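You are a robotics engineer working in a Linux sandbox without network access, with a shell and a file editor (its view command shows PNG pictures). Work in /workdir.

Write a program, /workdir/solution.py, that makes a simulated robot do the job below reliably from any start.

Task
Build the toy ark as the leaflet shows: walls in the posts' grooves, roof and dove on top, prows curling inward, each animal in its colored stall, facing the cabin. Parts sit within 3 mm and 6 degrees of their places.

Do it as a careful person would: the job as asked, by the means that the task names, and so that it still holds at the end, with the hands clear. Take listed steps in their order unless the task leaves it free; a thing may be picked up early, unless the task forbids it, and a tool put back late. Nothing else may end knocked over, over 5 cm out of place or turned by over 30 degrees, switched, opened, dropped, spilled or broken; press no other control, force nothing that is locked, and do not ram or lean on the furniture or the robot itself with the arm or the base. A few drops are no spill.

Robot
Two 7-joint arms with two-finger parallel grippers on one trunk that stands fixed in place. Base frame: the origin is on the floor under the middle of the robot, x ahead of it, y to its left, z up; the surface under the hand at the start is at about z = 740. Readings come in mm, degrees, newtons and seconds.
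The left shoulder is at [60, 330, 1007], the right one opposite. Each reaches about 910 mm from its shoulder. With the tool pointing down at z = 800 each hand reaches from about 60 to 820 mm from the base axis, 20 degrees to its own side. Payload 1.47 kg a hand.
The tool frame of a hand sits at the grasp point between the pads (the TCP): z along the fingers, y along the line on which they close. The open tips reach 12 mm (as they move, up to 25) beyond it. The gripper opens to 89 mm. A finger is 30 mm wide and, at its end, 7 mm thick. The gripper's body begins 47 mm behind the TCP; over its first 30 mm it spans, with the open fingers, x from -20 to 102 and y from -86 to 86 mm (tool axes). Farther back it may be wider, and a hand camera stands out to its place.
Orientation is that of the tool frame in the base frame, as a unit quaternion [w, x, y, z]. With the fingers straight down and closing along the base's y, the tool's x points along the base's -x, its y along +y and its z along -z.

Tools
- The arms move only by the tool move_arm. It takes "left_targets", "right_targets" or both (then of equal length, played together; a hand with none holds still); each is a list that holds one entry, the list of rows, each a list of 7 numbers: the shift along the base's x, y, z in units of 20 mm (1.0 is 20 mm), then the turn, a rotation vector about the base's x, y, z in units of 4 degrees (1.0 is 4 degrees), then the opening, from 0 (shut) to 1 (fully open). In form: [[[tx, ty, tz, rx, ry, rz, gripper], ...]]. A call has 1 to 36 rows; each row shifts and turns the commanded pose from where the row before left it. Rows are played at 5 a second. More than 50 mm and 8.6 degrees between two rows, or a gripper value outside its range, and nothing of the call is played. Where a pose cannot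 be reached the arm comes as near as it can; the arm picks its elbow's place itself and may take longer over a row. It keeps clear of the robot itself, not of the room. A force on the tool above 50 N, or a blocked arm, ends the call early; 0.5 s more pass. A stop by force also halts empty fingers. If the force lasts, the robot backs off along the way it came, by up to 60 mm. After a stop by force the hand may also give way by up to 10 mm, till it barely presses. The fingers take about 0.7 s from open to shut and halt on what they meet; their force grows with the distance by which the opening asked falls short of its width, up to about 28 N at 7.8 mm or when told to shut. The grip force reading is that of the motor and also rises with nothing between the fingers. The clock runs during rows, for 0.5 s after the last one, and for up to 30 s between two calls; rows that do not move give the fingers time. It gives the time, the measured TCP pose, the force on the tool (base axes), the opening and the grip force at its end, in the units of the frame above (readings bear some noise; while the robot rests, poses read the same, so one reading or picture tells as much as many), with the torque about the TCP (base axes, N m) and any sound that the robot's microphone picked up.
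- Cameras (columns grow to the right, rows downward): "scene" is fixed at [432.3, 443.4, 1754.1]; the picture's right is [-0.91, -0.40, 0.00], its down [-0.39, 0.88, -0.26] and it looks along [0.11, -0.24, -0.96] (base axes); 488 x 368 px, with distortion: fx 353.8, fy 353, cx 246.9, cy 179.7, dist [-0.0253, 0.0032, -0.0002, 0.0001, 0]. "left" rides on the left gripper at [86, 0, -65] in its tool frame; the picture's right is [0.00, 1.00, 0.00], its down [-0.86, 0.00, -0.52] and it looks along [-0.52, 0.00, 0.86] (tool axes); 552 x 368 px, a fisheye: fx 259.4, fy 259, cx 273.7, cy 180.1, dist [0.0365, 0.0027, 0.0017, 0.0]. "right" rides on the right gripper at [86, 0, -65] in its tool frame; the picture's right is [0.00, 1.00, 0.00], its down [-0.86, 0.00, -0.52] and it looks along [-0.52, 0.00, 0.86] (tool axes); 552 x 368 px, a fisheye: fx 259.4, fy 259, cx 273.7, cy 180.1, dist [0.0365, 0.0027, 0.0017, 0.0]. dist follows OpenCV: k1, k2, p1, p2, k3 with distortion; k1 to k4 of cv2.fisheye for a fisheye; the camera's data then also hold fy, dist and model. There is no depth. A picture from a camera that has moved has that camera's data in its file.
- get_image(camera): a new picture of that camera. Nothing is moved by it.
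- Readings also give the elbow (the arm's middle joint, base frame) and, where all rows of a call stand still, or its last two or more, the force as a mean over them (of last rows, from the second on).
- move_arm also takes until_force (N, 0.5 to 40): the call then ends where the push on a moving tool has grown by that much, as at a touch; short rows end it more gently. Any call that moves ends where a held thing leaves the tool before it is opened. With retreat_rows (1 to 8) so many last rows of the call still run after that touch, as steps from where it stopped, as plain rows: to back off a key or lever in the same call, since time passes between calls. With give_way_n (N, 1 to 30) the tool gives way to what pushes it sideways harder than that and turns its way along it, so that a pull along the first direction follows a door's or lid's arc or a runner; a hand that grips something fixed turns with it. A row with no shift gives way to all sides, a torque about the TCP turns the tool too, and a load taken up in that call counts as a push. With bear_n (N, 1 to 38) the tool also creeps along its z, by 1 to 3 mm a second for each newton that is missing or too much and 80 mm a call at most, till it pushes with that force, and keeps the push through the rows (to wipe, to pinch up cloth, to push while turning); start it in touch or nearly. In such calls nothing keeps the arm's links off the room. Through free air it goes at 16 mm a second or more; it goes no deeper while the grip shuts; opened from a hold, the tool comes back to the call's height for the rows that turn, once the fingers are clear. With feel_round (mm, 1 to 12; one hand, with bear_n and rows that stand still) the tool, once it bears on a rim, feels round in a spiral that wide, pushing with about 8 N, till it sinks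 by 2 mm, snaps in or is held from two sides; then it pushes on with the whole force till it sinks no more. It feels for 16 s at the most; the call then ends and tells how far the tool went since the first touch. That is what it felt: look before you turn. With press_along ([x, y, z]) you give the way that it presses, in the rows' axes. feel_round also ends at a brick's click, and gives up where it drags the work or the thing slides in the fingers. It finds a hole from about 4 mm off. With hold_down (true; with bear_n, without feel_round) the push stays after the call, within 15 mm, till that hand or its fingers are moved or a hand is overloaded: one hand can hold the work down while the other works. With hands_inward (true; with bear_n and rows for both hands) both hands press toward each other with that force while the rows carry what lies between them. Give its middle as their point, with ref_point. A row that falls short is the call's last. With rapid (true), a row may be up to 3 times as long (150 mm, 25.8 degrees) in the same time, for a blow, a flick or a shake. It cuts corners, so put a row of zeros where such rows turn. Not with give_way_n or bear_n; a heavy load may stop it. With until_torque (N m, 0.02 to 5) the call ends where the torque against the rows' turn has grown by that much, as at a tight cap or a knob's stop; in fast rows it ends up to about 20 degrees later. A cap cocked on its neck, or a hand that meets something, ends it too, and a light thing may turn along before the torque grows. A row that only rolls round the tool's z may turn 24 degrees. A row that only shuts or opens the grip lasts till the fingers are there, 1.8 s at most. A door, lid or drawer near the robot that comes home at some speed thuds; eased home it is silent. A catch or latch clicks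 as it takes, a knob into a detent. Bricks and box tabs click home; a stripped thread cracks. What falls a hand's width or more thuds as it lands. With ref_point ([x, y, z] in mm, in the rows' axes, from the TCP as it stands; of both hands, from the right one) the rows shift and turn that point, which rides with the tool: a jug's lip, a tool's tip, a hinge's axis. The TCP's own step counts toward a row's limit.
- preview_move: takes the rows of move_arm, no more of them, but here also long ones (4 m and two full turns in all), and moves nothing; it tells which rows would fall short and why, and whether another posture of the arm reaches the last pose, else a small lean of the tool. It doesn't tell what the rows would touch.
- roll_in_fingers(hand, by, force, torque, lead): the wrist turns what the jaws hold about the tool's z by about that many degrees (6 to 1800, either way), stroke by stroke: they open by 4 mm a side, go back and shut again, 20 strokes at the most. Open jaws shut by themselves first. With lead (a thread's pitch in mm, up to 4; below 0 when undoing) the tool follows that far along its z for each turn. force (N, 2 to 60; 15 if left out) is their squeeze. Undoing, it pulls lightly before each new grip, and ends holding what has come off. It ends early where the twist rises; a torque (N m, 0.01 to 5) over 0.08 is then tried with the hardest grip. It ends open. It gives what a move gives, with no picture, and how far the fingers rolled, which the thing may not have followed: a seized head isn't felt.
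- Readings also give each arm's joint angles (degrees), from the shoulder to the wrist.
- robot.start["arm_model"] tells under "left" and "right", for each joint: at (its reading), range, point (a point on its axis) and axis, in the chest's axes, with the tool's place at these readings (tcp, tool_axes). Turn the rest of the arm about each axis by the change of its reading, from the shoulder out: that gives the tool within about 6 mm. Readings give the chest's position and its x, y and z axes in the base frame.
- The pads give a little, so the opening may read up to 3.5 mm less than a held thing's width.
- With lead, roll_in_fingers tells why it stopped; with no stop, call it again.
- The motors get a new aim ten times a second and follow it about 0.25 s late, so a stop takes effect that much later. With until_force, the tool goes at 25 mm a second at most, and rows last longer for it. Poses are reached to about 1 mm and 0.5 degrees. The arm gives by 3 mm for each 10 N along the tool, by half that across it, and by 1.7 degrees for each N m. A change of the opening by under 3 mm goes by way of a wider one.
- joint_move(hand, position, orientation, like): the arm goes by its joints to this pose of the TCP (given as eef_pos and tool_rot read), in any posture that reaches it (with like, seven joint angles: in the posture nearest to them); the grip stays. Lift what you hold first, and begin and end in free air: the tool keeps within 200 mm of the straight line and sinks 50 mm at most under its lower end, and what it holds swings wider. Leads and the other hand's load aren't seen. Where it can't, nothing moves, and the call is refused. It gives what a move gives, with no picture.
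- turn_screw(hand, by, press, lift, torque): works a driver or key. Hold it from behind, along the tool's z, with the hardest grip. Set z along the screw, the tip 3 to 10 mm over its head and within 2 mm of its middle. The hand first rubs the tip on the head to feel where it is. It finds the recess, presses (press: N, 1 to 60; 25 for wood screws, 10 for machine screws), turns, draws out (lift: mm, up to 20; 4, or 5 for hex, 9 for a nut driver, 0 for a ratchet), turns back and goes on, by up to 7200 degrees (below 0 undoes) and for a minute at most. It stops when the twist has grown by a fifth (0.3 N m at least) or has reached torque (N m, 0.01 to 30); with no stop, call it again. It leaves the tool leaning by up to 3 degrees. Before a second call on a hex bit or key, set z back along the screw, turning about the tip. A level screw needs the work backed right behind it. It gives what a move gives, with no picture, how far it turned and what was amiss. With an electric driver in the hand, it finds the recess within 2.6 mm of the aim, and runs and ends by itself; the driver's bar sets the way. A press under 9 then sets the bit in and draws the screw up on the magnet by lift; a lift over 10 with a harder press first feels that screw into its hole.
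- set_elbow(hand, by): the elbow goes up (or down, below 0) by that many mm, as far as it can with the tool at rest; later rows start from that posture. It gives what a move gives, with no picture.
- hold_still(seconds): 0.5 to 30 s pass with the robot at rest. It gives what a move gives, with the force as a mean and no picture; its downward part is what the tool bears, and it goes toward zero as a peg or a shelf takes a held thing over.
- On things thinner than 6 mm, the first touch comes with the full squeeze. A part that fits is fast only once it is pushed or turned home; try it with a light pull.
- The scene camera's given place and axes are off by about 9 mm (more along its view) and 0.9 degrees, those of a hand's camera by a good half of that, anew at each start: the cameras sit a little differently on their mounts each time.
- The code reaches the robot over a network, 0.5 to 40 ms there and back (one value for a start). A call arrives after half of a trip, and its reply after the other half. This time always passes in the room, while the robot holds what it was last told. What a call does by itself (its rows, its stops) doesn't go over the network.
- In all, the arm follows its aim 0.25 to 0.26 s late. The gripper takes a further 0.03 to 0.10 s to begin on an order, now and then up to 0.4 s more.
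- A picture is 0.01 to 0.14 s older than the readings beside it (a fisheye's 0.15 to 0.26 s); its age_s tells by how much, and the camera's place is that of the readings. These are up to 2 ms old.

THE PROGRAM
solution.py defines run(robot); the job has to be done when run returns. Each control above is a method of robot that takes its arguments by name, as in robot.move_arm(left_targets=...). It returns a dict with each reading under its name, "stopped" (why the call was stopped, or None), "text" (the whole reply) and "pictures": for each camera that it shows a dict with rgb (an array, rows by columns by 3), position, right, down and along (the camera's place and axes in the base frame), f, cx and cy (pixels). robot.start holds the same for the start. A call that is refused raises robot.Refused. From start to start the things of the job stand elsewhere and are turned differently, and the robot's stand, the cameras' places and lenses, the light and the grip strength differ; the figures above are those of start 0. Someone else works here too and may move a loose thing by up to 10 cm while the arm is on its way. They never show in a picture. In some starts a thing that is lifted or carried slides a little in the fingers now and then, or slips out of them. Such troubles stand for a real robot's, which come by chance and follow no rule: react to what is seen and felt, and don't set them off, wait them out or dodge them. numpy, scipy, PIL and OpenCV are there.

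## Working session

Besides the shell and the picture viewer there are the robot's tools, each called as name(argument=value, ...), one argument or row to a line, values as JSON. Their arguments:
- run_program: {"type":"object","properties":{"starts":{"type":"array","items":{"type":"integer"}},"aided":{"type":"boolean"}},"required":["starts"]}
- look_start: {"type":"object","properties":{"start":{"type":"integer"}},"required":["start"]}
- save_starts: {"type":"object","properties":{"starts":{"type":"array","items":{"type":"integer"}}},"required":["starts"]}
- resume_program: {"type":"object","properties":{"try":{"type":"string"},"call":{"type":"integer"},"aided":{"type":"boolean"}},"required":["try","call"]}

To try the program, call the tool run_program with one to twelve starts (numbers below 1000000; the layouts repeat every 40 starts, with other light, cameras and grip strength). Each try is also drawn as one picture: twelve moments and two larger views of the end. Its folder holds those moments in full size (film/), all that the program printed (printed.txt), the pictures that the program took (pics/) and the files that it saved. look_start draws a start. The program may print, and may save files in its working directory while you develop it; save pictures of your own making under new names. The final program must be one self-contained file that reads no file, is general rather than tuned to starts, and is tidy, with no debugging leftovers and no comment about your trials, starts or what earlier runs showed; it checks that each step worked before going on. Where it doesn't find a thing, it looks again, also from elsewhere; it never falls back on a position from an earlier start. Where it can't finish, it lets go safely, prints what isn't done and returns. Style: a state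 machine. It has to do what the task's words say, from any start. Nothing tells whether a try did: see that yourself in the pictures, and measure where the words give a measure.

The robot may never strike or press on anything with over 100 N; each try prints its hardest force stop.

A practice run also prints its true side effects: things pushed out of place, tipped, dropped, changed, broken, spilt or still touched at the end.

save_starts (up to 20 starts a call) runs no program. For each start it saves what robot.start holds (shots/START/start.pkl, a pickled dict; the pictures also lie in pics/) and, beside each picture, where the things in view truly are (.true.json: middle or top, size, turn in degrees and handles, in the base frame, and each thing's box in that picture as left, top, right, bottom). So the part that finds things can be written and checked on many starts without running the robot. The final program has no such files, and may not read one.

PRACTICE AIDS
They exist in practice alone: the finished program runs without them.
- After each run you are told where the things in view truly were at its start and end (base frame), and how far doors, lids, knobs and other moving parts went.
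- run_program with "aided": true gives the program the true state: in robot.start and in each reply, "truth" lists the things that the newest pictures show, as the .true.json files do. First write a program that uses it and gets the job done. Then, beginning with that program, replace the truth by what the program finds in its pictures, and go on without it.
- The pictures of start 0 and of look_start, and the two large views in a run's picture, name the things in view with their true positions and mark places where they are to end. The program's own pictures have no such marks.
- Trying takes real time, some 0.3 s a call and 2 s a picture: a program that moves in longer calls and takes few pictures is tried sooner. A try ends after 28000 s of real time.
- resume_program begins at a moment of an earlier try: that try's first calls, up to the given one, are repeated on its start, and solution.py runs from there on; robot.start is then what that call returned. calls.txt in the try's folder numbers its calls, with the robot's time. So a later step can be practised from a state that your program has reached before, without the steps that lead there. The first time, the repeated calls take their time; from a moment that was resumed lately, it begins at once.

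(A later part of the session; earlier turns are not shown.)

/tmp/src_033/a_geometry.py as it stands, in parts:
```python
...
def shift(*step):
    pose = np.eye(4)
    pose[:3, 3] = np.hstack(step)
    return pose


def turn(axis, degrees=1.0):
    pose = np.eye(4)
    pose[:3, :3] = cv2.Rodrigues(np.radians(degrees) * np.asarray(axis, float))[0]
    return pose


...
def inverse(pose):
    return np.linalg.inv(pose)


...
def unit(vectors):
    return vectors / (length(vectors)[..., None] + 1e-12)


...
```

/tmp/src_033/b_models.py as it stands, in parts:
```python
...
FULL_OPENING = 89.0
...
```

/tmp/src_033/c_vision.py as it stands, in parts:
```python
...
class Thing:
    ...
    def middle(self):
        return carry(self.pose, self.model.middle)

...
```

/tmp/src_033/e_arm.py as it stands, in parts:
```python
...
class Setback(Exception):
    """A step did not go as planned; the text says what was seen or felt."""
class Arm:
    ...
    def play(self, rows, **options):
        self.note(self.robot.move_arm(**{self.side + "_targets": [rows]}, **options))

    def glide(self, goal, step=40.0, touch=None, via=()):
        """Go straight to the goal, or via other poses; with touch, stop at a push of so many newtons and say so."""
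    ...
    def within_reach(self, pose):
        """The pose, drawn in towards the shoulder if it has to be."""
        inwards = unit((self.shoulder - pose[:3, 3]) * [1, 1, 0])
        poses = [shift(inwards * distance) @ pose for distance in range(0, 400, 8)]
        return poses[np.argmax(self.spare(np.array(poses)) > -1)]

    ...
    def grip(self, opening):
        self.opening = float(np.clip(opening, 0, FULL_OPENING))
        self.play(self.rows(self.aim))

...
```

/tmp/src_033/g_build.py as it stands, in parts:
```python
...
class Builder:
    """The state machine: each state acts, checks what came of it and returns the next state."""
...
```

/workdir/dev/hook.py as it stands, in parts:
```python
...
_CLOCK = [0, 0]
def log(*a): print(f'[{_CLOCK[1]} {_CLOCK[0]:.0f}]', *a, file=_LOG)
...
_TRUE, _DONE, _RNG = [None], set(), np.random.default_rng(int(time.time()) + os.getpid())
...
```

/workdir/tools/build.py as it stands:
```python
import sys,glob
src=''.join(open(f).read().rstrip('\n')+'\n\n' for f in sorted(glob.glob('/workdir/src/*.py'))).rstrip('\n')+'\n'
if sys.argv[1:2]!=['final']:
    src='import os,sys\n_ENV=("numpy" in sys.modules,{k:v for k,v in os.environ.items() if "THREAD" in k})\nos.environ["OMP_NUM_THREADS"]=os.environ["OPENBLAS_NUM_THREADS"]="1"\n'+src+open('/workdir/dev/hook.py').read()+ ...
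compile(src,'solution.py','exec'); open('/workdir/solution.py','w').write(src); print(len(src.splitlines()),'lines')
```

```bash
cd /workdir; cat >> dev/hook.py <<'E'
_transport2 = Builder.transport
def transport(self):
    m = self.move
    if m.thing not in _DONE and not m.place.cost and m.grasp.square:
        _DONE.add(m.thing)
        if _RNG.random() < DEV.get('slip', {}).get(m.thing.name, 0):
            a = m.arm; end = m.place.pose @ inverse(m.thing.offset); way = unit((end - a.aim)[:3, 3] * [1, 1, 0]); d = _RNG.choice([0, 0, 8, 25, 50])
            a.glide(a.within_reach(shift(min(d, 30) * Z) @ a.aim))
            a.glide(a.within_reach(shift(d * way) @ a.aim @ turn(X, _RNG.uniform(-5, 5)) @ turn(Y, _RNG.uniform(-8, 8))))
            v = (way * min(d, 10) / 20).tolist(); a.opening = a.width + 10
            a.play([[*v, 0, 0, 0, a.opening / FULL_OPENING]] * 2); a.aim = a.pose; a.grip(a.opening); a.grip(0)
            log('  INJECT slip at', m.thing.middle.round(), d); raise Setback('dev drop')
    return _transport2(self)
Builder.transport = transport
E
cat > /tmp/cfg5.py <<'E'
DEV['until']=lambda b,n: _CLOCK[0]>1700
_W=('door wall','window wall','end wall'); _A=('lion','sheep','giraffe','elephant')
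_w=dict(only=('post',)+_W,slip={'post':.3,**{k:.7 for k in _W}})
_a=dict(only=_A+('prow',),slip={'prow':.9,**{k:.5 for k in _A}})
_r=dict(only=('post','roof','dove')+_W,slip={'roof':1,'dove':1,'post':.15,**{k:.2 for k in _W}})
DEV['starts']={2:_w,9:_w,14:_w,27:_w,32:_a,6:_a,18:_a,23:_a,4:_r,10:_r,25:_r,36:_r}
E
python tools/build.py "$(cat /tmp/cfg5.py)"
```

```text
2312 lines
```

run_program(
  starts=[2,9,14,27,32,6,18,23,4,10,25,36],
  aided=true,
)

```text
start 2: the program ran to its end; ended at 1781 s after 1020 calls; force stops 0; side effects: none; picture: runs/034_start2/film.png
truly, at the start (base frame, mm): ark hull middle [699.0, -13.0, 767.0], turned -87.0 degrees; grooved post middle [482.0, 364.0, 783.0], turned -91.0 degrees; grooved post middle [531.0, 233.0, 783.0], turned 14.0 degrees; grooved post middle [569.0, 378.0, 783.0], turned 14.0 degrees; grooved post middle [475.0, 323.0, 783.0], turned 65.0 degrees; door wall middle [675.0, 296.0, 782.0], turned 0.0 degrees; window wall middle [675.0, 372.0, 782.0], turned 0.0 degrees; end wall middle [675.0, 334.0, 782.0], turned 0.0 degrees; end wall middle [675.0, 258.0, 782.0], turned 0.0 degrees; ark roof middle [735.0, -331.0, 765.0], turned 157.0 degrees; curled prow middle [487.0, -349.0, 781.0], turned -90.0 degrees; curled prow middle [603.0, -349.0, 781.0], turned -90.0 degrees; wooden dove middle [523.0, -398.0, 765.0], turned 162.0 degrees; wooden sheep middle [567.0, 174.0, 759.0], turned -167.0 degrees; wooden sheep middle [566.0, -276.0, 759.0], turned 55.0 degrees; wooden giraffe middle [527.0, 284.0, 780.0], turned -107.0 degrees
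truly, at the end (base frame, mm): ark hull middle [694.0, -14.0, 767.0], turned -91.0 degrees; grooved post middle [730.0, 40.0, 823.0], turned -1.0 degrees; grooved post middle [729.0, -69.0, 823.0], turned -91.0 degrees; grooved post middle [657.0, -69.0, 823.0], turned 179.0 degrees; grooved post middle [659.0, 41.0, 823.0], turned 89.0 degrees; door wall middle [658.0, -13.0, 830.0], turned -91.0 degrees; window wall middle [729.0, -14.0, 830.0], turned 89.0 degrees; end wall middle [676.0, 331.0, 782.0], turned 0.0 degrees; end wall middle [681.0, 217.0, 754.0], turned 0.0 degrees; ark roof middle [735.0, -331.0, 765.0], turned 157.0 degrees; curled prow middle [487.0, -349.0, 781.0], turned -90.0 degrees; curled prow middle [603.0, -349.0, 781.0], turned -90.0 degrees; wooden dove middle [523.0, -398.0, 765.0], turned 162.0 degrees; wooden sheep middle [470.0, 185.0, 759.0], turned 0.0 degrees; wooden sheep middle [566.0, -276.0, 759.0], turned 55.0 degrees; wooden giraffe middle [527.0, 284.0, 780.0], turned -107.0 degrees

start 9: the program ran to its end; ended at 1392 s after 779 calls; force stops 0; side effects: none; picture: runs/034_start9/film.png
truly, at the start (base frame, mm): ark hull middle [683.0, 46.0, 767.0], turned -88.0 degrees; grooved post middle [575.0, 360.0, 783.0], turned -110.0 degrees; grooved post middle [459.0, 316.0, 783.0], turned -19.0 degrees; grooved post middle [465.0, 403.0, 783.0], turned -6.0 degrees; grooved post middle [495.0, 254.0, 783.0], turned 78.0 degrees; door wall middle [675.0, 346.0, 782.0], turned 0.0 degrees; window wall middle [675.0, 422.0, 782.0], turned 0.0 degrees; end wall middle [675.0, 384.0, 782.0], turned 0.0 degrees; end wall middle [675.0, 308.0, 782.0], turned 0.0 degrees; ark roof middle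 [873.0, -230.0, 765.0], turned -53.0 degrees; curled prow middle [487.0, -299.0, 781.0], turned -90.0 degrees; curled prow middle [603.0, -299.0, 781.0], turned -90.0 degrees; wooden dove middle [530.0, -356.0, 765.0], turned 20.0 degrees; wooden sheep middle [538.0, 437.0, 759.0], turned -151.0 degrees; wooden sheep middle [481.0, -209.0, 759.0], turned 74.0 degrees; wooden giraffe middle [543.0, -226.0, 780.0], turned -102.0 degrees
truly, at the end (base frame, mm): ark hull middle [685.0, 46.0, 767.0], turned -89.0 degrees; grooved post middle [722.0, -8.0, 823.0], turned -89.0 degrees; grooved post middle [650.0, -10.0, 823.0], turned -179.0 degrees; grooved post middle [719.0, 102.0, 823.0], turned 1.0 degrees; grooved post middle [647.0, 100.0, 823.0], turned 91.0 degrees; door wall middle [649.0, 44.0, 830.0], turned -89.0 degrees; window wall middle [720.0, 46.0, 830.0], turned -88.0 degrees; end wall middle [685.0, -9.0, 830.0], turned 1.0 degrees; end wall middle [683.0, 101.0, 830.0], turned 2.0 degrees; ark roof middle [873.0, -230.0, 765.0], turned -53.0 degrees; curled prow middle [487.0, -299.0, 781.0], turned -90.0 degrees; curled prow middle [603.0, -299.0, 781.0], turned -90.0 degrees; wooden dove middle [530.0, -356.0, 765.0], turned 20.0 degrees; wooden sheep middle [538.0, 437.0, 759.0], turned -151.0 degrees; wooden sheep middle [481.0, -209.0, 759.0], turned 74.0 degrees; wooden giraffe middle [543.0, -226.0, 780.0], turned -102.0 degrees

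start 14: the program ran to its end; ended at 1711 s after 989 calls; force stops 0; side effects: none; picture: runs/034_start14/film.png
truly, at the start (base frame, mm): ark hull middle [722.0, 69.0, 767.0], turned -83.0 degrees; grooved post middle [542.0, 409.0, 783.0], turned -84.0 degrees; grooved post middle [582.0, 291.0, 783.0], turned 14.0 degrees; grooved post middle [632.0, 426.0, 783.0], turned 2.0 degrees; grooved post middle [615.0, 353.0, 783.0], turned 56.0 degrees; door wall middle [725.0, 346.0, 782.0], turned 0.0 degrees; window wall middle [725.0, 422.0, 782.0], turned 0.0 degrees; end wall middle [725.0, 384.0, 782.0], turned 0.0 degrees; end wall middle [725.0, 308.0, 782.0], turned 0.0 degrees; ark roof middle [868.0, -278.0, 765.0], turned -50.0 degrees; curled prow middle [537.0, -299.0, 781.0], turned -90.0 degrees; curled prow middle [653.0, -299.0, 781.0], turned -90.0 degrees; wooden dove middle [531.0, -168.0, 765.0], turned 30.0 degrees; wooden sheep middle [535.0, 182.0, 759.0], turned -89.0 degrees; wooden sheep middle [568.0, -222.0, 759.0], turned -2.0 degrees; wooden giraffe middle [517.0, -101.0, 780.0], turned 16.0 degrees
truly, at the end (base frame, mm): ark hull middle [698.0, 67.0, 767.0], turned -89.0 degrees; grooved post middle [735.0, 12.0, 823.0], turned -89.0 degrees; grooved post middle [734.0, 122.0, 823.0], turned 1.0 degrees; grooved post middle [663.0, 11.0, 823.0], turned -179.0 degrees; grooved post middle [662.0, 121.0, 823.0], turned 91.0 degrees; door wall middle [724.0, 347.0, 763.0], turned 0.0 degrees; window wall middle [735.0, 67.0, 830.0], turned -89.0 degrees; end wall middle [724.0, 391.0, 768.0], turned -1.0 degrees; end wall middle [820.0, 236.0, 743.0], turned 71.0 degrees; ark roof middle [868.0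, -278.0, 765.0], turned -50.0 degrees; curled prow middle [537.0, -299.0, 781.0], turned -90.0 degrees; curled prow middle [653.0, -299.0, 781.0], turned -90.0 degrees; wooden dove middle [531.0, -168.0, 765.0], turned 30.0 degrees; wooden sheep middle [535.0, 182.0, 759.0], turned -89.0 degrees; wooden sheep middle [568.0, -222.0, 759.0], turned -2.0 degrees; wooden giraffe middle [517.0, -101.0, 780.0], turned 16.0 degrees

start 27: the program ran to its end; ended at 1815 s after 958 calls; force stops 0; side effects: ark wall back on the floor; picture: runs/034_start27/film.png
truly, at the start (base frame, mm): ark hull middle [688.0, 2.0, 767.0], turned -86.0 degrees; grooved post middle [572.0, 282.0, 783.0], turned -93.0 degrees; grooved post middle [444.0, 227.0, 783.0], turned 7.0 degrees; grooved post middle [439.0, 348.0, 783.0], turned -12.0 degrees; grooved post middle [527.0, 367.0, 783.0], turned 61.0 degrees; door wall middle [675.0, 296.0, 782.0], turned 0.0 degrees; window wall middle [675.0, 372.0, 782.0], turned 0.0 degrees; end wall middle [675.0, 334.0, 782.0], turned 0.0 degrees; end wall middle [675.0, 258.0, 782.0], turned 0.0 degrees; ark roof middle [762.0, -305.0, 765.0], turned 19.0 degrees; curled prow middle [487.0, -349.0, 781.0], turned -90.0 degrees; curled prow middle [603.0, -349.0, 781.0], turned -90.0 degrees; wooden dove middle [635.0, -248.0, 765.0], turned 161.0 degrees; wooden sheep middle [446.0, 4.0, 759.0], turned -68.0 degrees; wooden sheep middle [433.0, -216.0, 759.0], turned 77.0 degrees; wooden giraffe middle [518.0, 317.0, 780.0], turned 15.0 degrees
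truly, at the end (base frame, mm): ark hull middle [687.0, 1.0, 767.0], turned -86.0 degrees; grooved post middle [647.0, 53.0, 823.0], turned 94.0 degrees; grooved post middle [728.0, -51.0, 823.0], turned -86.0 degrees; grooved post middle [719.0, 59.0, 823.0], turned 4.0 degrees; grooved post middle [655.0, -57.0, 823.0], turned -176.0 degrees; door wall middle [644.0, 268.0, 793.0], turned 0.0 degrees; window wall middle [896.0, 848.0, 3.0], turned -43.0 degrees; end wall middle [643.0, 275.0, 797.0], turned -17.0 degrees; end wall middle [675.0, 255.0, 782.0], turned 0.0 degrees; ark roof middle [762.0, -305.0, 765.0], turned 19.0 degrees; curled prow middle [487.0, -349.0, 781.0], turned -90.0 degrees; curled prow middle [603.0, -349.0, 781.0], turned -90.0 degrees; wooden dove middle [635.0, -248.0, 765.0], turned 161.0 degrees; wooden sheep middle [446.0, 4.0, 759.0], turned -68.0 degrees; wooden sheep middle [433.0, -216.0, 759.0], turned 77.0 degrees; wooden giraffe middle [518.0, 317.0, 780.0], turned 15.0 degrees

start 32: the program ran to its end; ended at 1728 s after 991 calls; force stops 0; side effects: ark lion2 on the floor; picture: runs/034_start32/film.png
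truly, at the start (base frame, mm): ark hull middle [690.0, 42.0, 767.0], turned -87.0 degrees; grooved post middle [453.0, 311.0, 783.0], turned -67.0 degrees; grooved post middle [505.0, 251.0, 783.0], turned 18.0 degrees; grooved post middle [452.0, 440.0, 783.0], turned 27.0 degrees; grooved post middle [538.0, 334.0, 783.0], turned 116.0 degrees; door wall middle [675.0, 346.0, 782.0], turned 0.0 degrees; window wall middle [675.0, 422.0, 782.0], turned 0.0 degrees; end wall middle [675.0, 384.0, 782.0], turned 0.0 degrees; end wall middle [675.0, 308.0, 782.0], turned 0.0 degrees; ark roof middle [517.0, -154.0, 765.0], turned 72.0 degrees; curled prow middle [487.0, -299.0, 781.0], turned -90.0 degrees; curled prow middle [603.0, -299.0, 781.0], turned -90.0 degrees; wooden dove middle [632.0, -220.0, 765.0], turned 113.0 degrees; wooden sheep middle [772.0, 422.0, 759.0], turned 145.0 degrees; wooden sheep middle [559.0, -347.0, 759.0], turned 44.0 degrees; wooden giraffe middle [563.0, 178.0, 780.0], turned -116.0 degrees
truly, at the end (base frame, mm): ark hull middle [690.0, 41.0, 767.0], turned -87.0 degrees; grooved post middle [453.0, 311.0, 783.0], turned -67.0 degrees; grooved post middle [505.0, 251.0, 783.0], turned 18.0 degrees; grooved post middle [452.0, 440.0, 783.0], turned 27.0 degrees; grooved post middle [538.0, 334.0, 783.0], turned 116.0 degrees; door wall middle [675.0, 346.0, 782.0], turned 0.0 degrees; window wall middle [675.0, 422.0, 782.0], turned 0.0 degrees; end wall middle [675.0, 384.0, 782.0], turned 0.0 degrees; end wall middle [675.0, 308.0, 782.0], turned 0.0 degrees; ark roof middle [517.0, -154.0, 765.0], turned 72.0 degrees; curled prow middle [487.0, -299.0, 781.0], turned -90.0 degrees; curled prow middle [644.0, -333.0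, 747.0], turned -170.0 degrees; wooden dove middle [632.0, -220.0, 765.0], turned 113.0 degrees; wooden sheep middle [704.0, 185.0, 806.0], turned -88.0 degrees; wooden sheep middle [663.0, 183.0, 806.0], turned -88.0 degrees; wooden giraffe middle [707.0, 138.0, 827.0], turned -87.0 degrees

start 6: the program ran to its end; ended at 1721 s after 1012 calls; force stops 0; side effects: ark elephant1 on the floor; picture: runs/034_start6/film.png
truly, at the start (base frame, mm): ark hull middle [664.0, 149.0, 767.0], turned -91.0 degrees; grooved post middle [542.0, 420.0, 783.0], turned -95.0 degrees; grooved post middle [476.0, 471.0, 783.0], turned -18.0 degrees; grooved post middle [531.0, 540.0, 783.0], turned -7.0 degrees; grooved post middle [551.0, 462.0, 783.0], turned 92.0 degrees; door wall middle [675.0, 446.0, 782.0], turned 0.0 degrees; window wall middle [675.0, 522.0, 782.0], turned 0.0 degrees; end wall middle [675.0, 484.0, 782.0], turned 0.0 degrees; end wall middle [675.0, 408.0, 782.0], turned 0.0 degrees; ark roof middle [747.0, -138.0, 765.0], turned 7.0 degrees; curled prow middle [487.0, -199.0, 781.0], turned -90.0 degrees; curled prow middle [603.0, -199.0, 781.0], turned -90.0 degrees; wooden dove middle [432.0, 51.0, 765.0], turned -54.0 degrees; wooden sheep middle [460.0, 284.0, 759.0], turned 153.0 degrees; wooden sheep middle [486.0, -61.0, 759.0], turned 76.0 degrees; wooden giraffe middle [788.0, 50.0, 780.0], turned -48.0 degrees
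truly, at the end (base frame, mm): ark hull middle [664.0, 147.0, 767.0], turned -91.0 degrees; grooved post middle [542.0, 420.0, 783.0], turned -95.0 degrees; grooved post middle [476.0, 471.0, 783.0], turned -18.0 degrees; grooved post middle [531.0, 540.0, 783.0], turned -7.0 degrees; grooved post middle [551.0, 462.0, 783.0], turned 92.0 degrees; door wall middle [675.0, 446.0, 782.0], turned 0.0 degrees; window wall middle [675.0, 522.0, 782.0], turned 0.0 degrees; end wall middle [675.0, 484.0, 782.0], turned 0.0 degrees; end wall middle [675.0, 408.0, 782.0], turned 0.0 degrees; ark roof middle [747.0, -138.0, 765.0], turned 7.0 degrees; curled prow middle [526.0, -199.0, 767.0], turned -75.0 degrees; curled prow middle [603.0, -199.0, 781.0], turned -90.0 degrees; wooden dove middle [432.0, 51.0, 765.0], turned -54.0 degrees; wooden sheep middle [689.0, 290.0, 806.0], turned -91.0 degrees; wooden sheep middle [647.0, 291.0, 806.0], turned -92.0 degrees; wooden giraffe middle [646.0, 243.0, 827.0], turned -91.0 degrees

start 18: the program ran to its end; ended at 1255 s after 720 calls; force stops 0; side effects: none; picture: runs/034_start18/film.png
truly, at the start (base frame, mm): ark hull middle [666.0, 55.0, 767.0], turned -86.0 degrees; grooved post middle [533.0, 372.0, 783.0], turned -84.0 degrees; grooved post middle [436.0, 283.0, 783.0], turned 5.0 degrees; grooved post middle [461.0, 402.0, 783.0], turned 32.0 degrees; grooved post middle [515.0, 416.0, 783.0], turned 95.0 degrees; door wall middle [675.0, 396.0, 782.0], turned 0.0 degrees; window wall middle [675.0, 472.0, 782.0], turned 0.0 degrees; end wall middle [675.0, 434.0, 782.0], turned 0.0 degrees; end wall middle [675.0, 358.0, 782.0], turned 0.0 degrees; ark roof middle [752.0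, -257.0, 765.0], turned -24.0 degrees; curled prow middle [487.0, -249.0, 781.0], turned -90.0 degrees; curled prow middle [603.0, -249.0, 781.0], turned -90.0 degrees; wooden dove middle [482.0, -292.0, 765.0], turned -175.0 degrees; wooden sheep middle [587.0, 313.0, 759.0], turned 143.0 degrees; wooden sheep middle [448.0, 120.0, 759.0], turned 50.0 degrees; wooden giraffe middle [513.0, 122.0, 780.0], turned 112.0 degrees
truly, at the end (base frame, mm): ark hull middle [667.0, 55.0, 767.0], turned -86.0 degrees; grooved post middle [533.0, 372.0, 783.0], turned -84.0 degrees; grooved post middle [436.0, 283.0, 783.0], turned 5.0 degrees; grooved post middle [461.0, 402.0, 783.0], turned 32.0 degrees; grooved post middle [515.0, 416.0, 783.0], turned 95.0 degrees; door wall middle [675.0, 396.0, 782.0], turned 0.0 degrees; window wall middle [675.0, 472.0, 782.0], turned 0.0 degrees; end wall middle [675.0, 434.0, 782.0], turned 0.0 degrees; end wall middle [675.0, 358.0, 782.0], turned 0.0 degrees; ark roof middle [752.0, -257.0, 765.0], turned -24.0 degrees; curled prow middle [654.0, 240.0, 815.0], turned 94.0 degrees; curled prow middle [682.0, -130.0, 815.0], turned -86.0 degrees; wooden dove middle [464.0, -301.0, 746.0], turned 127.0 degrees; wooden sheep middle [636.0, 197.0, 806.0], turned -86.0 degrees; wooden sheep middle [678.0, 199.0, 806.0], turned -86.0 degrees; wooden giraffe middle [639.0, 148.0, 827.0], turned -86.0 degrees

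start 23: the program ran to its end; ended at 1707 s after 1030 calls; force stops 0; side effects: none; picture: runs/034_start23/film.png
truly, at the start (base frame, mm): ark hull middle [681.0, -28.0, 767.0], turned -92.0 degrees; grooved post middle [466.0, 337.0, 783.0], turned -74.0 degrees; grooved post middle [549.0, 203.0, 783.0], turned 8.0 degrees; grooved post middle [576.0, 272.0, 783.0], turned 7.0 degrees; grooved post middle [491.0, 283.0, 783.0], turned 66.0 degrees; door wall middle [675.0, 246.0, 782.0], turned 0.0 degrees; window wall middle [675.0, 322.0, 782.0], turned 0.0 degrees; end wall middle [675.0, 284.0, 782.0], turned 0.0 degrees; end wall middle [675.0, 208.0, 782.0], turned 0.0 degrees; ark roof middle [750.0, -406.0, 765.0], turned 11.0 degrees; curled prow middle [487.0, -399.0, 781.0], turned -90.0 degrees; curled prow middle [603.0, -399.0, 781.0], turned -90.0 degrees; wooden dove middle [456.0, -247.0, 765.0], turned 114.0 degrees; wooden sheep middle [450.0, 136.0, 759.0], turned 101.0 degrees; wooden sheep middle [544.0, -271.0, 759.0], turned 141.0 degrees; wooden giraffe middle [448.0, 225.0, 780.0], turned -167.0 degrees
truly, at the end (base frame, mm): ark hull middle [681.0, -28.0, 767.0], turned -92.0 degrees; grooved post middle [466.0, 337.0, 783.0], turned -74.0 degrees; grooved post middle [549.0, 203.0, 783.0], turned 8.0 degrees; grooved post middle [576.0, 272.0, 783.0], turned 7.0 degrees; grooved post middle [491.0, 283.0, 783.0], turned 66.0 degrees; door wall middle [675.0, 246.0, 782.0], turned 0.0 degrees; window wall middle [675.0, 322.0, 782.0], turned 0.0 degrees; end wall middle [675.0, 284.0, 782.0], turned 0.0 degrees; end wall middle [675.0, 208.0, 782.0], turned 0.0 degrees; ark roof middle [750.0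, -406.0, 765.0], turned 11.0 degrees; curled prow middle [487.0, -399.0, 781.0], turned -90.0 degrees; curled prow middle [603.0, -399.0, 781.0], turned -90.0 degrees; wooden dove middle [456.0, -247.0, 765.0], turned 114.0 degrees; wooden sheep middle [450.0, 136.0, 759.0], turned 101.0 degrees; wooden sheep middle [545.0, -272.0, 759.0], turned 141.0 degrees; wooden giraffe middle [663.0, 67.0, 827.0], turned -91.0 degrees

start 4: the program ran to its end; ended at 1711 s after 993 calls; force stops 0; side effects: none; picture: runs/034_start4/film.png
truly, at the start (base frame, mm): ark hull middle [717.0, -65.0, 767.0], turned -90.0 degrees; grooved post middle [523.0, 222.0, 783.0], turned -82.0 degrees; grooved post middle [475.0, 242.0, 783.0], turned -4.0 degrees; grooved post middle [541.0, 304.0, 783.0], turned -2.0 degrees; grooved post middle [549.0, 143.0, 783.0], turned 103.0 degrees; door wall middle [675.0, 246.0, 782.0], turned 0.0 degrees; window wall middle [675.0, 322.0, 782.0], turned 0.0 degrees; end wall middle [675.0, 284.0, 782.0], turned 0.0 degrees; end wall middle [675.0, 208.0, 782.0], turned 0.0 degrees; ark roof middle [843.0, -400.0, 765.0], turned 32.0 degrees; curled prow middle [487.0, -399.0, 781.0], turned -90.0 degrees; curled prow middle [603.0, -399.0, 781.0], turned -90.0 degrees; wooden dove middle [504.0, -461.0, 765.0], turned 98.0 degrees; wooden sheep middle [582.0, -51.0, 759.0], turned -140.0 degrees; wooden sheep middle [628.0, -340.0, 759.0], turned 9.0 degrees; wooden giraffe middle [453.0, -83.0, 780.0], turned -94.0 degrees
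truly, at the end (base frame, mm): ark hull middle [662.0, -65.0, 767.0], turned -87.0 degrees; grooved post middle [623.0, -12.0, 823.0], turned 94.0 degrees; grooved post middle [701.0, -118.0, 823.0], turned -87.0 degrees; grooved post middle [695.0, -8.0, 823.0], turned 4.0 degrees; grooved post middle [629.0, -122.0, 823.0], turned -177.0 degrees; door wall middle [627.0, -68.0, 830.0], turned -87.0 degrees; window wall middle [775.0, 300.0, 754.0], turned -74.0 degrees; end wall middle [675.0, 281.0, 782.0], turned 0.0 degrees; end wall middle [674.0, 158.0, 776.0], turned 1.0 degrees; ark roof middle [843.0, -400.0, 765.0], turned 32.0 degrees; curled prow middle [487.0, -399.0, 781.0], turned -90.0 degrees; curled prow middle [603.0, -399.0, 781.0], turned -90.0 degrees; wooden dove middle [504.0, -461.0, 765.0], turned 98.0 degrees; wooden sheep middle [470.0, -259.0, 759.0], turned 30.0 degrees; wooden sheep middle [628.0, -340.0, 759.0], turned 9.0 degrees; wooden giraffe middle [453.0, -83.0, 780.0], turned -94.0 degrees

start 10: the program ran to its end; ended at 1567 s after 938 calls; force stops 0; side effects: none; picture: runs/034_start10/film.png
truly, at the start (base frame, mm): ark hull middle [675.0, -50.0, 767.0], turned -90.0 degrees; grooved post middle [462.0, 320.0, 783.0], turned -96.0 degrees; grooved post middle [572.0, 237.0, 783.0], turned -18.0 degrees; grooved post middle [578.0, 317.0, 783.0], turned -20.0 degrees; grooved post middle [471.0, 187.0, 783.0], turned 120.0 degrees; door wall middle [675.0, 246.0, 782.0], turned 0.0 degrees; window wall middle [675.0, 322.0, 782.0], turned 0.0 degrees; end wall middle [675.0, 284.0, 782.0], turned 0.0 degrees; end wall middle [675.0, 208.0, 782.0], turned 0.0 degrees; ark roof middle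 [812.0, -353.0, 765.0], turned 59.0 degrees; curled prow middle [487.0, -399.0, 781.0], turned -90.0 degrees; curled prow middle [603.0, -399.0, 781.0], turned -90.0 degrees; wooden dove middle [492.0, -223.0, 765.0], turned 6.0 degrees; wooden sheep middle [539.0, -46.0, 759.0], turned -133.0 degrees; wooden sheep middle [561.0, 70.0, 759.0], turned 64.0 degrees; wooden giraffe middle [515.0, -120.0, 780.0], turned 57.0 degrees
truly, at the end (base frame, mm): ark hull middle [676.0, -50.0, 767.0], turned -90.0 degrees; grooved post middle [712.0, 5.0, 823.0], turned 0.0 degrees; grooved post middle [639.0, 4.0, 823.0], turned 90.0 degrees; grooved post middle [640.0, -106.0, 823.0], turned -180.0 degrees; grooved post middle [712.0, -105.0, 823.0], turned -90.0 degrees; door wall middle [639.0, -50.0, 830.0], turned -90.0 degrees; end wall middle [676.0, 5.0, 830.0], turned 1.0 degrees; ark roof middle [674.0, -43.0, 888.0], turned 90.0 degrees; curled prow middle [487.0, -399.0, 781.0], turned -90.0 degrees; curled prow middle [603.0, -399.0, 781.0], turned -90.0 degrees; wooden dove middle [520.0, 228.0, 746.0], turned -143.0 degrees; wooden sheep middle [539.0, -46.0, 759.0], turned -133.0 degrees; wooden sheep middle [561.0, 70.0, 759.0], turned 64.0 degrees; wooden giraffe middle [515.0, -120.0, 780.0], turned 57.0 degrees; wooden giraffe middle [450.0, -305.0, 780.0], turned -90.0 degrees; wooden elephant middle [496.0, 116.0, 764.0], turned 114.0 degrees

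start 25: the program ran to its end; ended at 1332 s after 818 calls; force stops 0; side effects: none; picture: runs/034_start25/film.png
truly, at the start (base frame, mm): ark hull middle [707.0, -33.0, 767.0], turned -93.0 degrees; grooved post middle [442.0, 209.0, 783.0], turned -63.0 degrees; grooved post middle [443.0, 275.0, 783.0], turned 21.0 degrees; grooved post middle [524.0, 305.0, 783.0], turned -18.0 degrees; grooved post middle [520.0, 266.0, 783.0], turned 98.0 degrees; door wall middle [675.0, 246.0, 782.0], turned 0.0 degrees; window wall middle [675.0, 322.0, 782.0], turned 0.0 degrees; end wall middle [675.0, 284.0, 782.0], turned 0.0 degrees; end wall middle [675.0, 208.0, 782.0], turned 0.0 degrees; ark roof middle [705.0, -362.0, 765.0], turned 111.0 degrees; curled prow middle [487.0, -399.0, 781.0], turned -90.0 degrees; curled prow middle [603.0, -399.0, 781.0], turned -90.0 degrees; wooden dove middle [601.0, -356.0, 765.0], turned 105.0 degrees; wooden sheep middle [529.0, 149.0, 759.0], turned 115.0 degrees; wooden sheep middle [545.0, -243.0, 759.0], turned -3.0 degrees; wooden giraffe middle [535.0, -8.0, 780.0], turned -126.0 degrees
truly, at the end (base frame, mm): ark hull middle [682.0, -32.0, 767.0], turned -87.0 degrees; grooved post middle [715.0, 25.0, 823.0], turned 3.0 degrees; grooved post middle [643.0, 21.0, 823.0], turned 93.0 degrees; grooved post middle [649.0, -89.0, 823.0], turned -177.0 degrees; door wall middle [646.0, -35.0, 830.0], turned -87.0 degrees; ark roof middle [682.0, -32.0, 883.0], turned -88.0 degrees; curled prow middle [487.0, -399.0, 781.0], turned -90.0 degrees; curled prow middle [603.0, -399.0, 781.0], turned -90.0 degrees; wooden dove middle [682.0, -32.0, 919.0], turned -88.0 degrees; wooden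 sheep middle [529.0, 149.0, 759.0], turned 115.0 degrees; wooden sheep middle [545.0, -243.0, 759.0], turned -3.0 degrees; wooden giraffe middle [535.0, -8.0, 780.0], turned -126.0 degrees; wooden giraffe middle [468.0, 14.0, 780.0], turned 180.0 degrees; wooden elephant middle [576.0, 210.0, 764.0], turned 8.0 degrees; wooden elephant middle [565.0, -168.0, 764.0], turned 97.0 degrees; wooden lion middle [509.0, 216.0, 763.0], turned -107.0 degrees

start 36: the program ran to its end; ended at 1323 s after 769 calls; force stops 0; side effects: none; picture: runs/034_start36/film.png
truly, at the start (base frame, mm): ark hull middle [703.0, -38.0, 767.0], turned 91.0 degrees; grooved post middle [571.0, 255.0, 783.0], turned -79.0 degrees; grooved post middle [436.0, 334.0, 783.0], turned -20.0 degrees; grooved post middle [570.0, 377.0, 783.0], turned -27.0 degrees; grooved post middle [458.0, 260.0, 783.0], turned 113.0 degrees; door wall middle [675.0, 296.0, 782.0], turned 0.0 degrees; window wall middle [675.0, 372.0, 782.0], turned 0.0 degrees; end wall middle [675.0, 334.0, 782.0], turned 0.0 degrees; end wall middle [675.0, 258.0, 782.0], turned 0.0 degrees; ark roof middle [851.0, -344.0, 765.0], turned -1.0 degrees; curled prow middle [487.0, -349.0, 781.0], turned -90.0 degrees; curled prow middle [603.0, -349.0, 781.0], turned -90.0 degrees; wooden dove middle [547.0, -128.0, 765.0], turned -74.0 degrees; wooden sheep middle [481.0, -16.0, 759.0], turned 20.0 degrees; wooden sheep middle [707.0, -284.0, 759.0], turned 18.0 degrees; wooden giraffe middle [583.0, 158.0, 780.0], turned -96.0 degrees
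truly, at the end (base frame, mm): ark hull middle [679.0, -40.0, 767.0], turned 88.0 degrees; grooved post middle [641.0, -94.0, 823.0], turned 178.0 degrees; grooved post middle [717.0, 14.0, 823.0], turned -2.0 degrees; grooved post middle [645.0, 16.0, 823.0], turned 88.0 degrees; window wall middle [643.0, -38.0, 830.0], turned 88.0 degrees; ark roof middle [680.0, -39.0, 883.0], turned 87.0 degrees; curled prow middle [487.0, -349.0, 781.0], turned -90.0 degrees; curled prow middle [603.0, -349.0, 781.0], turned -90.0 degrees; wooden dove middle [680.0, -40.0, 919.0], turned 88.0 degrees; wooden sheep middle [481.0, -16.0, 759.0], turned 20.0 degrees; wooden sheep middle [470.0, 140.0, 759.0], turned 0.0 degrees; wooden giraffe middle [583.0, 158.0, 780.0], turned -96.0 degrees; wooden giraffe middle [483.0, -144.0, 780.0], turned 132.0 degrees; wooden elephant middle [567.0, 39.0, 764.0], turned -57.0 degrees; wooden elephant middle [434.0, -432.0, 764.0], turned 84.0 degrees; wooden lion middle [513.0, 45.0, 763.0], turned 96.0 degrees
```

```bash
cd /workdir; cat tools/lg2.sh; for s in 2 9 14; do echo "######## $s"; grep -E "=====|FOUND|SETBACK|CRASH|INJECT|WIPE|END|missing \['|measured" runs/034_start$s/log.txt | grep -v "dev drop" | sed -e 's/  */ /g' -e 's/\. / /g' -e 's/\.\]/]/g' -e 's/===== //' | awk '/INJECT/{f=1} f' | cut -c1-165; done
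```

```text
#!/bin/bash
# very condensed log
grep -v "^\[[0-9 ]*\]     [a-z]" /workdir/runs/$1/log.txt | grep -v -E "confirm (approach|align|release) [a-z ]* True|picked w|slippage 0.0|state (recover|search|drag|withdraw)|glide False|search cpu.*\[\]|array|SETBACK in transport transport: dev drop|seated at|glide True|rub " | sed -E 's/ +/ /g; s/\[ /[/g; s/ \]/]/g; s/up \[-?0\. -?0\. 1\.\]//g; s/ confirm / /' | cut -c1-${2:-160}
######## 2
[151 248] INJECT slip at [599 318 878] 50
[175 283] FOUND post [591 337 749.6] yaw 25.3 up [-0.43 0.9 -0 ] 1.71 False TRUE [0.4 0.1 0.4] yaw -0 tilt 90 mine tilt 90
[175 283] left post [481.5 363.8 739.6] yaw -91.7 up [ 0 -0 1] cost 1.7 lean 12 12 -> [730 41 780] up [-0 -0 1] tool [-2 -0 76]
[190 322] INJECT slip at [498 343 855] 8
[209 348] FOUND post [515.5 357.4 750.9] yaw -93.1 up [ 0.96 -0.1 0.27] 1.66 True TRUE [-0.6 0.1 0.4] yaw 0 tilt 74 mine tilt 74
[209 348] left post [474.6 322.7 739.6] yaw 64.5 up [ 0 -0 1] cost 1.7 lean 12 12 -> [730 41 780] up [-0 -0 1] tool [-2 -0 76]
[224 378] INJECT slip at [505 288 871] 25
[248 412] FOUND post [492.8 267.8 749.6] yaw -86.0 up [-0.74 -0.68 -0 ] 1.59 False TRUE [-0.1 0.2 0.4] yaw 14 tilt 90 mine tilt 90
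[248 412] left post [515.5 357.4 750.9] yaw -93.1 up [ 0.96 -0.1 0.27] cost 14.5 lean 31 45 -> [ 555 -145 740] STOP up [0 0 1] tool [ -0 -25 65]
[277 476] measured [-0.22 -0.58 -0.35 1.16 -0.02 0.02] vs injected TRUE [-0.4 -0.1 0.2] yaw 0 tilt 44 mine tilt 44 cpu 0.3
[292 503] left post [ 555.8 -146.5 739.6] yaw -122.1 up [0 0 1] cost 1.7 lean 12 12 -> [730 41 780] up [-0 -0 1] tool [-2 -0 76]
[316 550] left post [492.8 267.8 749.6] yaw -86.0 up [-0.74 -0.68 -0 ] cost 7.6 lean 36 54 -> [658 41 780] up [-0 0 1] tool [26 -0 50]
[359 621] left post [591 337 749.6] yaw 25.3 up [-0.43 0.9 -0 ] cost 14.6 lean 36 54 -> [ 555 -145 740] STOP up [0 0 1] tool [ -0 -26 50]
[380 661] right post [ 554.4 -145.9 739.6] yaw -91.7 up [-0 -0 1] cost 1.2 lean 0 0 -> [657 -68 780] up [0 0 1] tool [-0 1 73]
[407 706] left window wall [674.5 372.3 745.7] yaw -0.0 up [-0 -0 1] cost 5.2 lean 36 36 -> [730 -15 794] up [ 0 -0 1] tool [-9 -0 72]
[423 733] INJECT slip at [672 374 847] 0
[447 766] FOUND window wall [645.4 368.3 760.5] yaw -175.2 up [ 0.04 -0.52 0.85] 1.31 True TRUE [0 0.3 0.4] yaw -180 tilt 33 mine tilt 32
[447 766] left window wall [645.4 368.3 760.5] yaw -175.2 up [ 0.04 -0.52 0.85] cost 8.9 lean 47 36 -> [730 -15 794] up [-0 0 1] tool [23 -0 80]
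[456 792] SETBACK in pick pick: the fingers closed to 10 mm on the window wall, not 6
[480 826] FOUND window wall [640 373.5 759.1] yaw -178.7 up [ 0.06 -0.58 0.81] 1.40 True TRUE [-0.2 0 1.1] yaw 180 tilt 36 mine tilt 36
[480 826] right window wall [640 373.5 759.1] yaw -178.7 up [ 0.06 -0.58 0.81] cost 8.3 lean 43 31 -> [730 -15 794] up [ 0 -0 1] tool [29 -0 88]
[509 879] measured [ 0.58 0.43 1.47 0.26 -0.55 0.16] vs injected TRUE [-0.3 0.5 -0.5] yaw 180 tilt 31 mine tilt 31 cpu 0.4
[523 904] left door wall [674.8 296 745.6] yaw 0.1 up [ 0 -0 1] cost 1.4 lean 12 12 -> [658 -14 794] up [0 0 1] tool [-18 -0 60]
[548 952] left end wall [674.5 334.3 745.7] yaw 0.0 up [ 0 -0 1] cost 4.8 lean 24 24 -> [693 -69 794] up [ 0 -0 1] tool [-6 -0 72]
[554 964] SETBACK in approach approach: the end wall is not seen where it was
[577 1000] FOUND end wall [675.3 334.3 745.7] yaw -0.3 up [ 0.01 -0.1 0.99] 1.54 False TRUE [0.4 0.4 1 ] yaw 0 tilt 6 mine tilt 6
[577 1000] left end wall [675 257.8 745.6] yaw 0.2 up [ 0 -0 1] cost 4.8 lean 24 24 -> [693 -69 794] up [ 0 -0 1] tool [-6 -0 72]
[592 1023] INJECT slip at [679 184 876] 50
[615 1057] FOUND end wall [675.8 183.1 741.5] yaw 178.8 up [0.02 0.94 0.34] 1.31 True TRUE [-0.4 -0.4 0.4] yaw -180 tilt 71 mine tilt 70
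[615 1057] left end wall [675.8 183.1 741.5] yaw 178.8 up [0.02 0.94 0.34] cost 0.3 lean 0 PULL tool [-7 26 44]
[624 1092] WIPE [ 67 -11.5 -14.6] F [-0.5 -0.4 0.2] None
[645 1123] search cpu 10 missing ['end wall']
[703 1211] search cpu 19 missing ['end wall']
[761 1317] FOUND end wall [677.1 179.5 742.6] yaw -6.6 up [0.12 0.99 0 ] 1.01 False TRUE [-3.2 0.2 11.3] yaw 7 tilt 71 mine tilt 90
[761 1317] left sheep [568 174.5 739.6] yaw -167.6 up [-0 -0 1] cost 5.8 lean 0 0 -> [469 185 740] STOP up [0 0 1] tool [-0 -0 35]
[782 1376] left end wall [677.1 179.5 742.6] yaw -6.6 up [0.12 0.99 0 ] cost 0.3 lean 0 PULL tool [ -7 -27 36]
[790 1391] SETBACK in drag drag: the finger met something above its hold on the end wall
[814 1426] search cpu 9 missing ['end wall']
[872 1515] search cpu 19 missing ['end wall']
[930 1621] FOUND end wall [678.2 180 742.6] yaw -6.4 up [0.11 0.99 0 ] 1.01 False TRUE [-3.1 0.7 11.3] yaw 6 tilt 71 mine tilt 90
[930 1621] left end wall [678.2 180 742.6] yaw -6.4 up [0.11 0.99 0 ] cost 0.3 lean 0 PULL tool [ -7 -27 36]
[938 1656] SETBACK in drag drag: the finger met something above its hold on the end wall
[962 1691] search cpu 11 missing ['end wall']
[1020 1781] search cpu 18 missing ['end wall']
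[1020 1781] END ['end wall', 'end wall'] cpu 250 MB 236 setbacks 9
######## 9
[224 385] INJECT slip at [686 376 872] 25
[247 415] search cpu 10 missing ['window wall']
[305 504] search cpu 12 missing ['window wall']
[362 599] search cpu 20 missing ['window wall']
[362 599] left door wall [674.7 346.3 746.1] yaw 0.1 up [ 0 -0 1] cost 0.9 lean 0 0 -> [649 46 794] up [0 0 1] tool [-0 -0 58]
[378 647] INJECT slip at [669 302 872] 25
[401 682] FOUND door wall [632.3 324.3 760.8] yaw -176.1 up [ 0.02 -0.31 0.95] 1.41 True TRUE [-0 -0.4 -0.6] yaw -180 tilt 18 mine tilt 18
[401 682] search cpu 32 missing ['window wall']
[459 792] search cpu 20 missing ['window wall']
[517 898] search cpu 18 missing ['window wall']
[517 898] left door wall [632.3 324.3 760.8] yaw -176.1 up [ 0.02 -0.31 0.95] cost 1.4 lean 18 0 -> [649 46 794] up [-0 -0 1] tool [15 -0 58]
[545 958] measured [-0.24 -0.34 -0.15 -0.16 0.09 0.04] vs injected TRUE [-0.3 -0.5 -0.5] yaw -180 tilt 1 mine tilt 1 cpu 0.4
[563 989] left end wall [675.2 307.9 746 ] yaw 0.2 up [-0 0 1] cost 1.8 lean 12 12 -> [686 -9 794] up [-0 0 1] tool [ 3 -0 70]
[578 1013] INJECT slip at [678 261 871] 25
[601 1047] FOUND window wall [751 389.6 760.9] yaw 165.7 up [ 0.23 0.97 -0.08] 1.28 True TRUE [-0 -1.1 -0.9] yaw -180 tilt 94 mine tilt 95
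[601 1047] FOUND end wall [730.2 275.3 770 ] yaw 12.9 up [ 1 -0.06 0 ] 1.49 False TRUE [ 0.4 -0.3 0 ] yaw -171 tilt 90 mine tilt 90
[601 1047] left window wall [751 389.6 760.9] yaw 165.7 up [ 0.23 0.97 -0.08] cost 28.5 lean 22 54 -> [710 346 795] STOP ROUGH up [ 1 -0 -0] tool [-10 22 36]
[630 1122] measured [ 0.5 0.3 0.49 -1.37 0.93 1.61] vs injected TRUE [-0.3 0.9 -0.2] yaw -179 tilt 88 mine tilt 88 cpu 0.4
[644 1146] left window wall [710.9 346.6 795 ] yaw 125.4 up [-1 -0 -0] cost 7.3 lean 36 54 -> [721 47 794] up [-0 -0 1] tool [-3 -0 78]
[668 1196] left end wall [674.9 384 745.9] yaw 0.1 up [0 0 1] cost 1.8 lean 12 12 -> [686 -9 794] up [ 0 -0 1] tool [-3 -0 70]
[692 1247] left end wall [730.2 275.3 770 ] yaw 12.9 up [ 1 -0.06 0 ] cost 18.2 lean 12 12 -> [512 169 770] STOP up [-1 0 0] tool [-19 -0 32]
[713 1285] left end wall [511.4 168.9 770 ] yaw -36.8 up [ 0.5 0.87 -0 ] cost 8.4 lean 54 36 -> [683 101 794] up [ 0 -0 1] tool [-9 -0 80]
[779 1392] END [] cpu 184 MB 226 setbacks 3
######## 14
[204 318] INJECT slip at [637 354 878] 50
[227 350] FOUND post [597.3 384.6 750 ] yaw 1.4 up [ 0.94 -0.17 0.3 ] 1.50 True TRUE [ 0.3 -0.3 0.1] yaw -1 tilt 72 mine tilt 73
[227 350] left post [615.1 353.3 739.8] yaw 54.5 up [0 0 1] cost 1.2 lean 0 0 -> [662 122 780] up [ 0 -0 1] tool [-0 1 73]
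[250 401] left post [597.3 384.6 750 ] yaw 1.4 up [ 0.94 -0.17 0.3 ] cost 21.7 lean 13 5 -> [544 358 750] STOP up [-1 0 0] tool [-22 -0 45]
[276 444] FOUND end wall [725.4 383.4 746 ] yaw 0.1 up [0.01 0.1 0.99] 1.49 False TRUE [ 0.4 -0.1 0.7] yaw -0 tilt 6 mine tilt 6
[276 444] left post [599.2 384.5 750 ] yaw 3.4 up [ 0.95 -0.17 0.28] cost 21.9 lean 6 12 -> [544 358 750] STOP up [-1 0 0] tool [-25 -0 44]
[305 497] measured [ 0.97 -0.37 -1.28 -0.05 -2.34 -0.07] vs injected TRUE [ 0.2 0.1 -0.2] yaw -6 tilt 76 mine tilt 75 cpu 0.3
[319 519] left post [544.6 358.5 749.8] yaw -122.4 up [ 0.5 0.87 -0 ] cost 14.9 lean 36 54 -> [510 0 740] STOP up [0 0 1] tool [-26 -0 50]
[351 572] measured [ 0.53 0.23 -2.09 -0.07 3.72 -0.17] vs injected TRUE [ 0.5 -0.2 -0.3] yaw -1 tilt 58 mine tilt 58 cpu 0.4
[365 592] left post [509.3 -0.9 739.8] yaw -0.0 up [-0 -0 1] cost 1.5 lean 0 0 -> [663 11 780] up [-0 -0 1] tool [ 1 -0 73]
[375 613] TEXT move_arm stopped in row 13 (left hand): the held thing left the tool; the commanded pose is now the measured one
[375 613] SETBACK in pick pick: the left arm was stopped in row 13 (left hand): the held thing left the tool; the commanded pose is now the measured one
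[399 650] FOUND post [514.2 5.8 749.8] yaw 2.0 up [-0.03 1 -0 ] 1.64 False TRUE [0.3 0.3 0.2] yaw 0 tilt 90 mine tilt 90
[399 650] left post [514.2 5.8 749.8] yaw 2.0 up [-0.03 1 -0 ] cost 15.3 lean 45 45 -> [510 0 740] STOP up [0 0 1] tool [ -0 -20 52]
[420 705] left post [510.9 -1.3 739.8] yaw -149.8 up [0 0 1] cost 1.5 lean 0 0 -> [663 11 780] up [-0 -0 1] tool [ 1 -0 73]
[443 741] left window wall [724.6 422.8 745.9] yaw -0.1 up [ 0 -0.01 1 ] cost 3.4 lean 24 24 -> [734 67 794] up [-0 0 1] tool [-6 -0 72]
[466 780] left door wall [724.5 346.6 746 ] yaw -0.0 up [ 0 -0.01 1 ] cost 0.9 lean 0 0 -> [663 66 794] up [-0 0 1] tool [-0 -0 58]
[472 794] SETBACK in approach approach: the door wall is not seen where it was
[495 829] FOUND door wall [725.2 346.5 746 ] yaw -0.1 up [ 0 -0.11 0.99] 1.53 False TRUE [-0.2 0.4 0.7] yaw 0 tilt 6 mine tilt 6
[495 829] left door wall [725.2 346.5 746 ] yaw -0.1 up [ 0 -0.11 0.99] cost 1.0 lean 6 0 -> [663 66 794] up [-0 0 1] tool [-0 -0 68]
[510 852] INJECT slip at [728 340 846] 0
[534 888] search cpu 11 missing ['door wall']
[592 977] search cpu 14 missing ['door wall']
[650 1078] search cpu 22 missing ['door wall']
[650 1078] left end wall [725.1 308 745.9] yaw 0.2 up [ 0 -0 1] cost 1.7 lean 12 12 -> [699 12 794] up [0 0 1] tool [-3 -0 70]
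[656 1108] SETBACK in approach approach: the end wall is not seen where it was
[679 1144] FOUND end wall [725.5 308.4 745.9] yaw -0.0 up [-0.01 -0.1 0.99] 1.69 False TRUE [-0.3 0.3 0.8] yaw 0 tilt 6 mine tilt 6
[679 1144] search cpu 10 missing ['door wall']
[738 1233] search cpu 18 missing ['door wall']
[796 1337] search cpu 20 missing ['door wall']
[796 1337] left end wall [725.4 383.4 746 ] yaw 0.1 up [0.01 0.1 0.99] cost 1.7 lean 13 12 -> [699 12 794] up [0 0 1] tool [-3 -0 70]
[811 1386] INJECT slip at [721 315 876] 50
[834 1415] search cpu 19 missing ['door wall', 'end wall']
[892 1513] search cpu 29 missing ['door wall', 'end wall']
[950 1628] search cpu 36 missing ['door wall', 'end wall']
[950 1628] left end wall [725.5 308.4 745.9] yaw -0.0 up [-0.01 -0.1 0.99] cost 1.7 lean 14 12 -> [699 12 794] up [0 0 1] tool [-3 -0 70]
[965 1678] INJECT slip at [723 259 872] 25
[988 1711] FOUND end wall [787 247.6 742.8] yaw 70.8 up [ 0.94 -0.33 0 ] 1.36 False TRUE [-0.5 0 0.1] yaw 0 tilt 90 mine tilt 90
[988 1711] search cpu 49 missing ['door wall', 'end wall']
[988 1711] END ['door wall', 'end wall', 'end wall'] cpu 315 MB 234 setbacks 7
```

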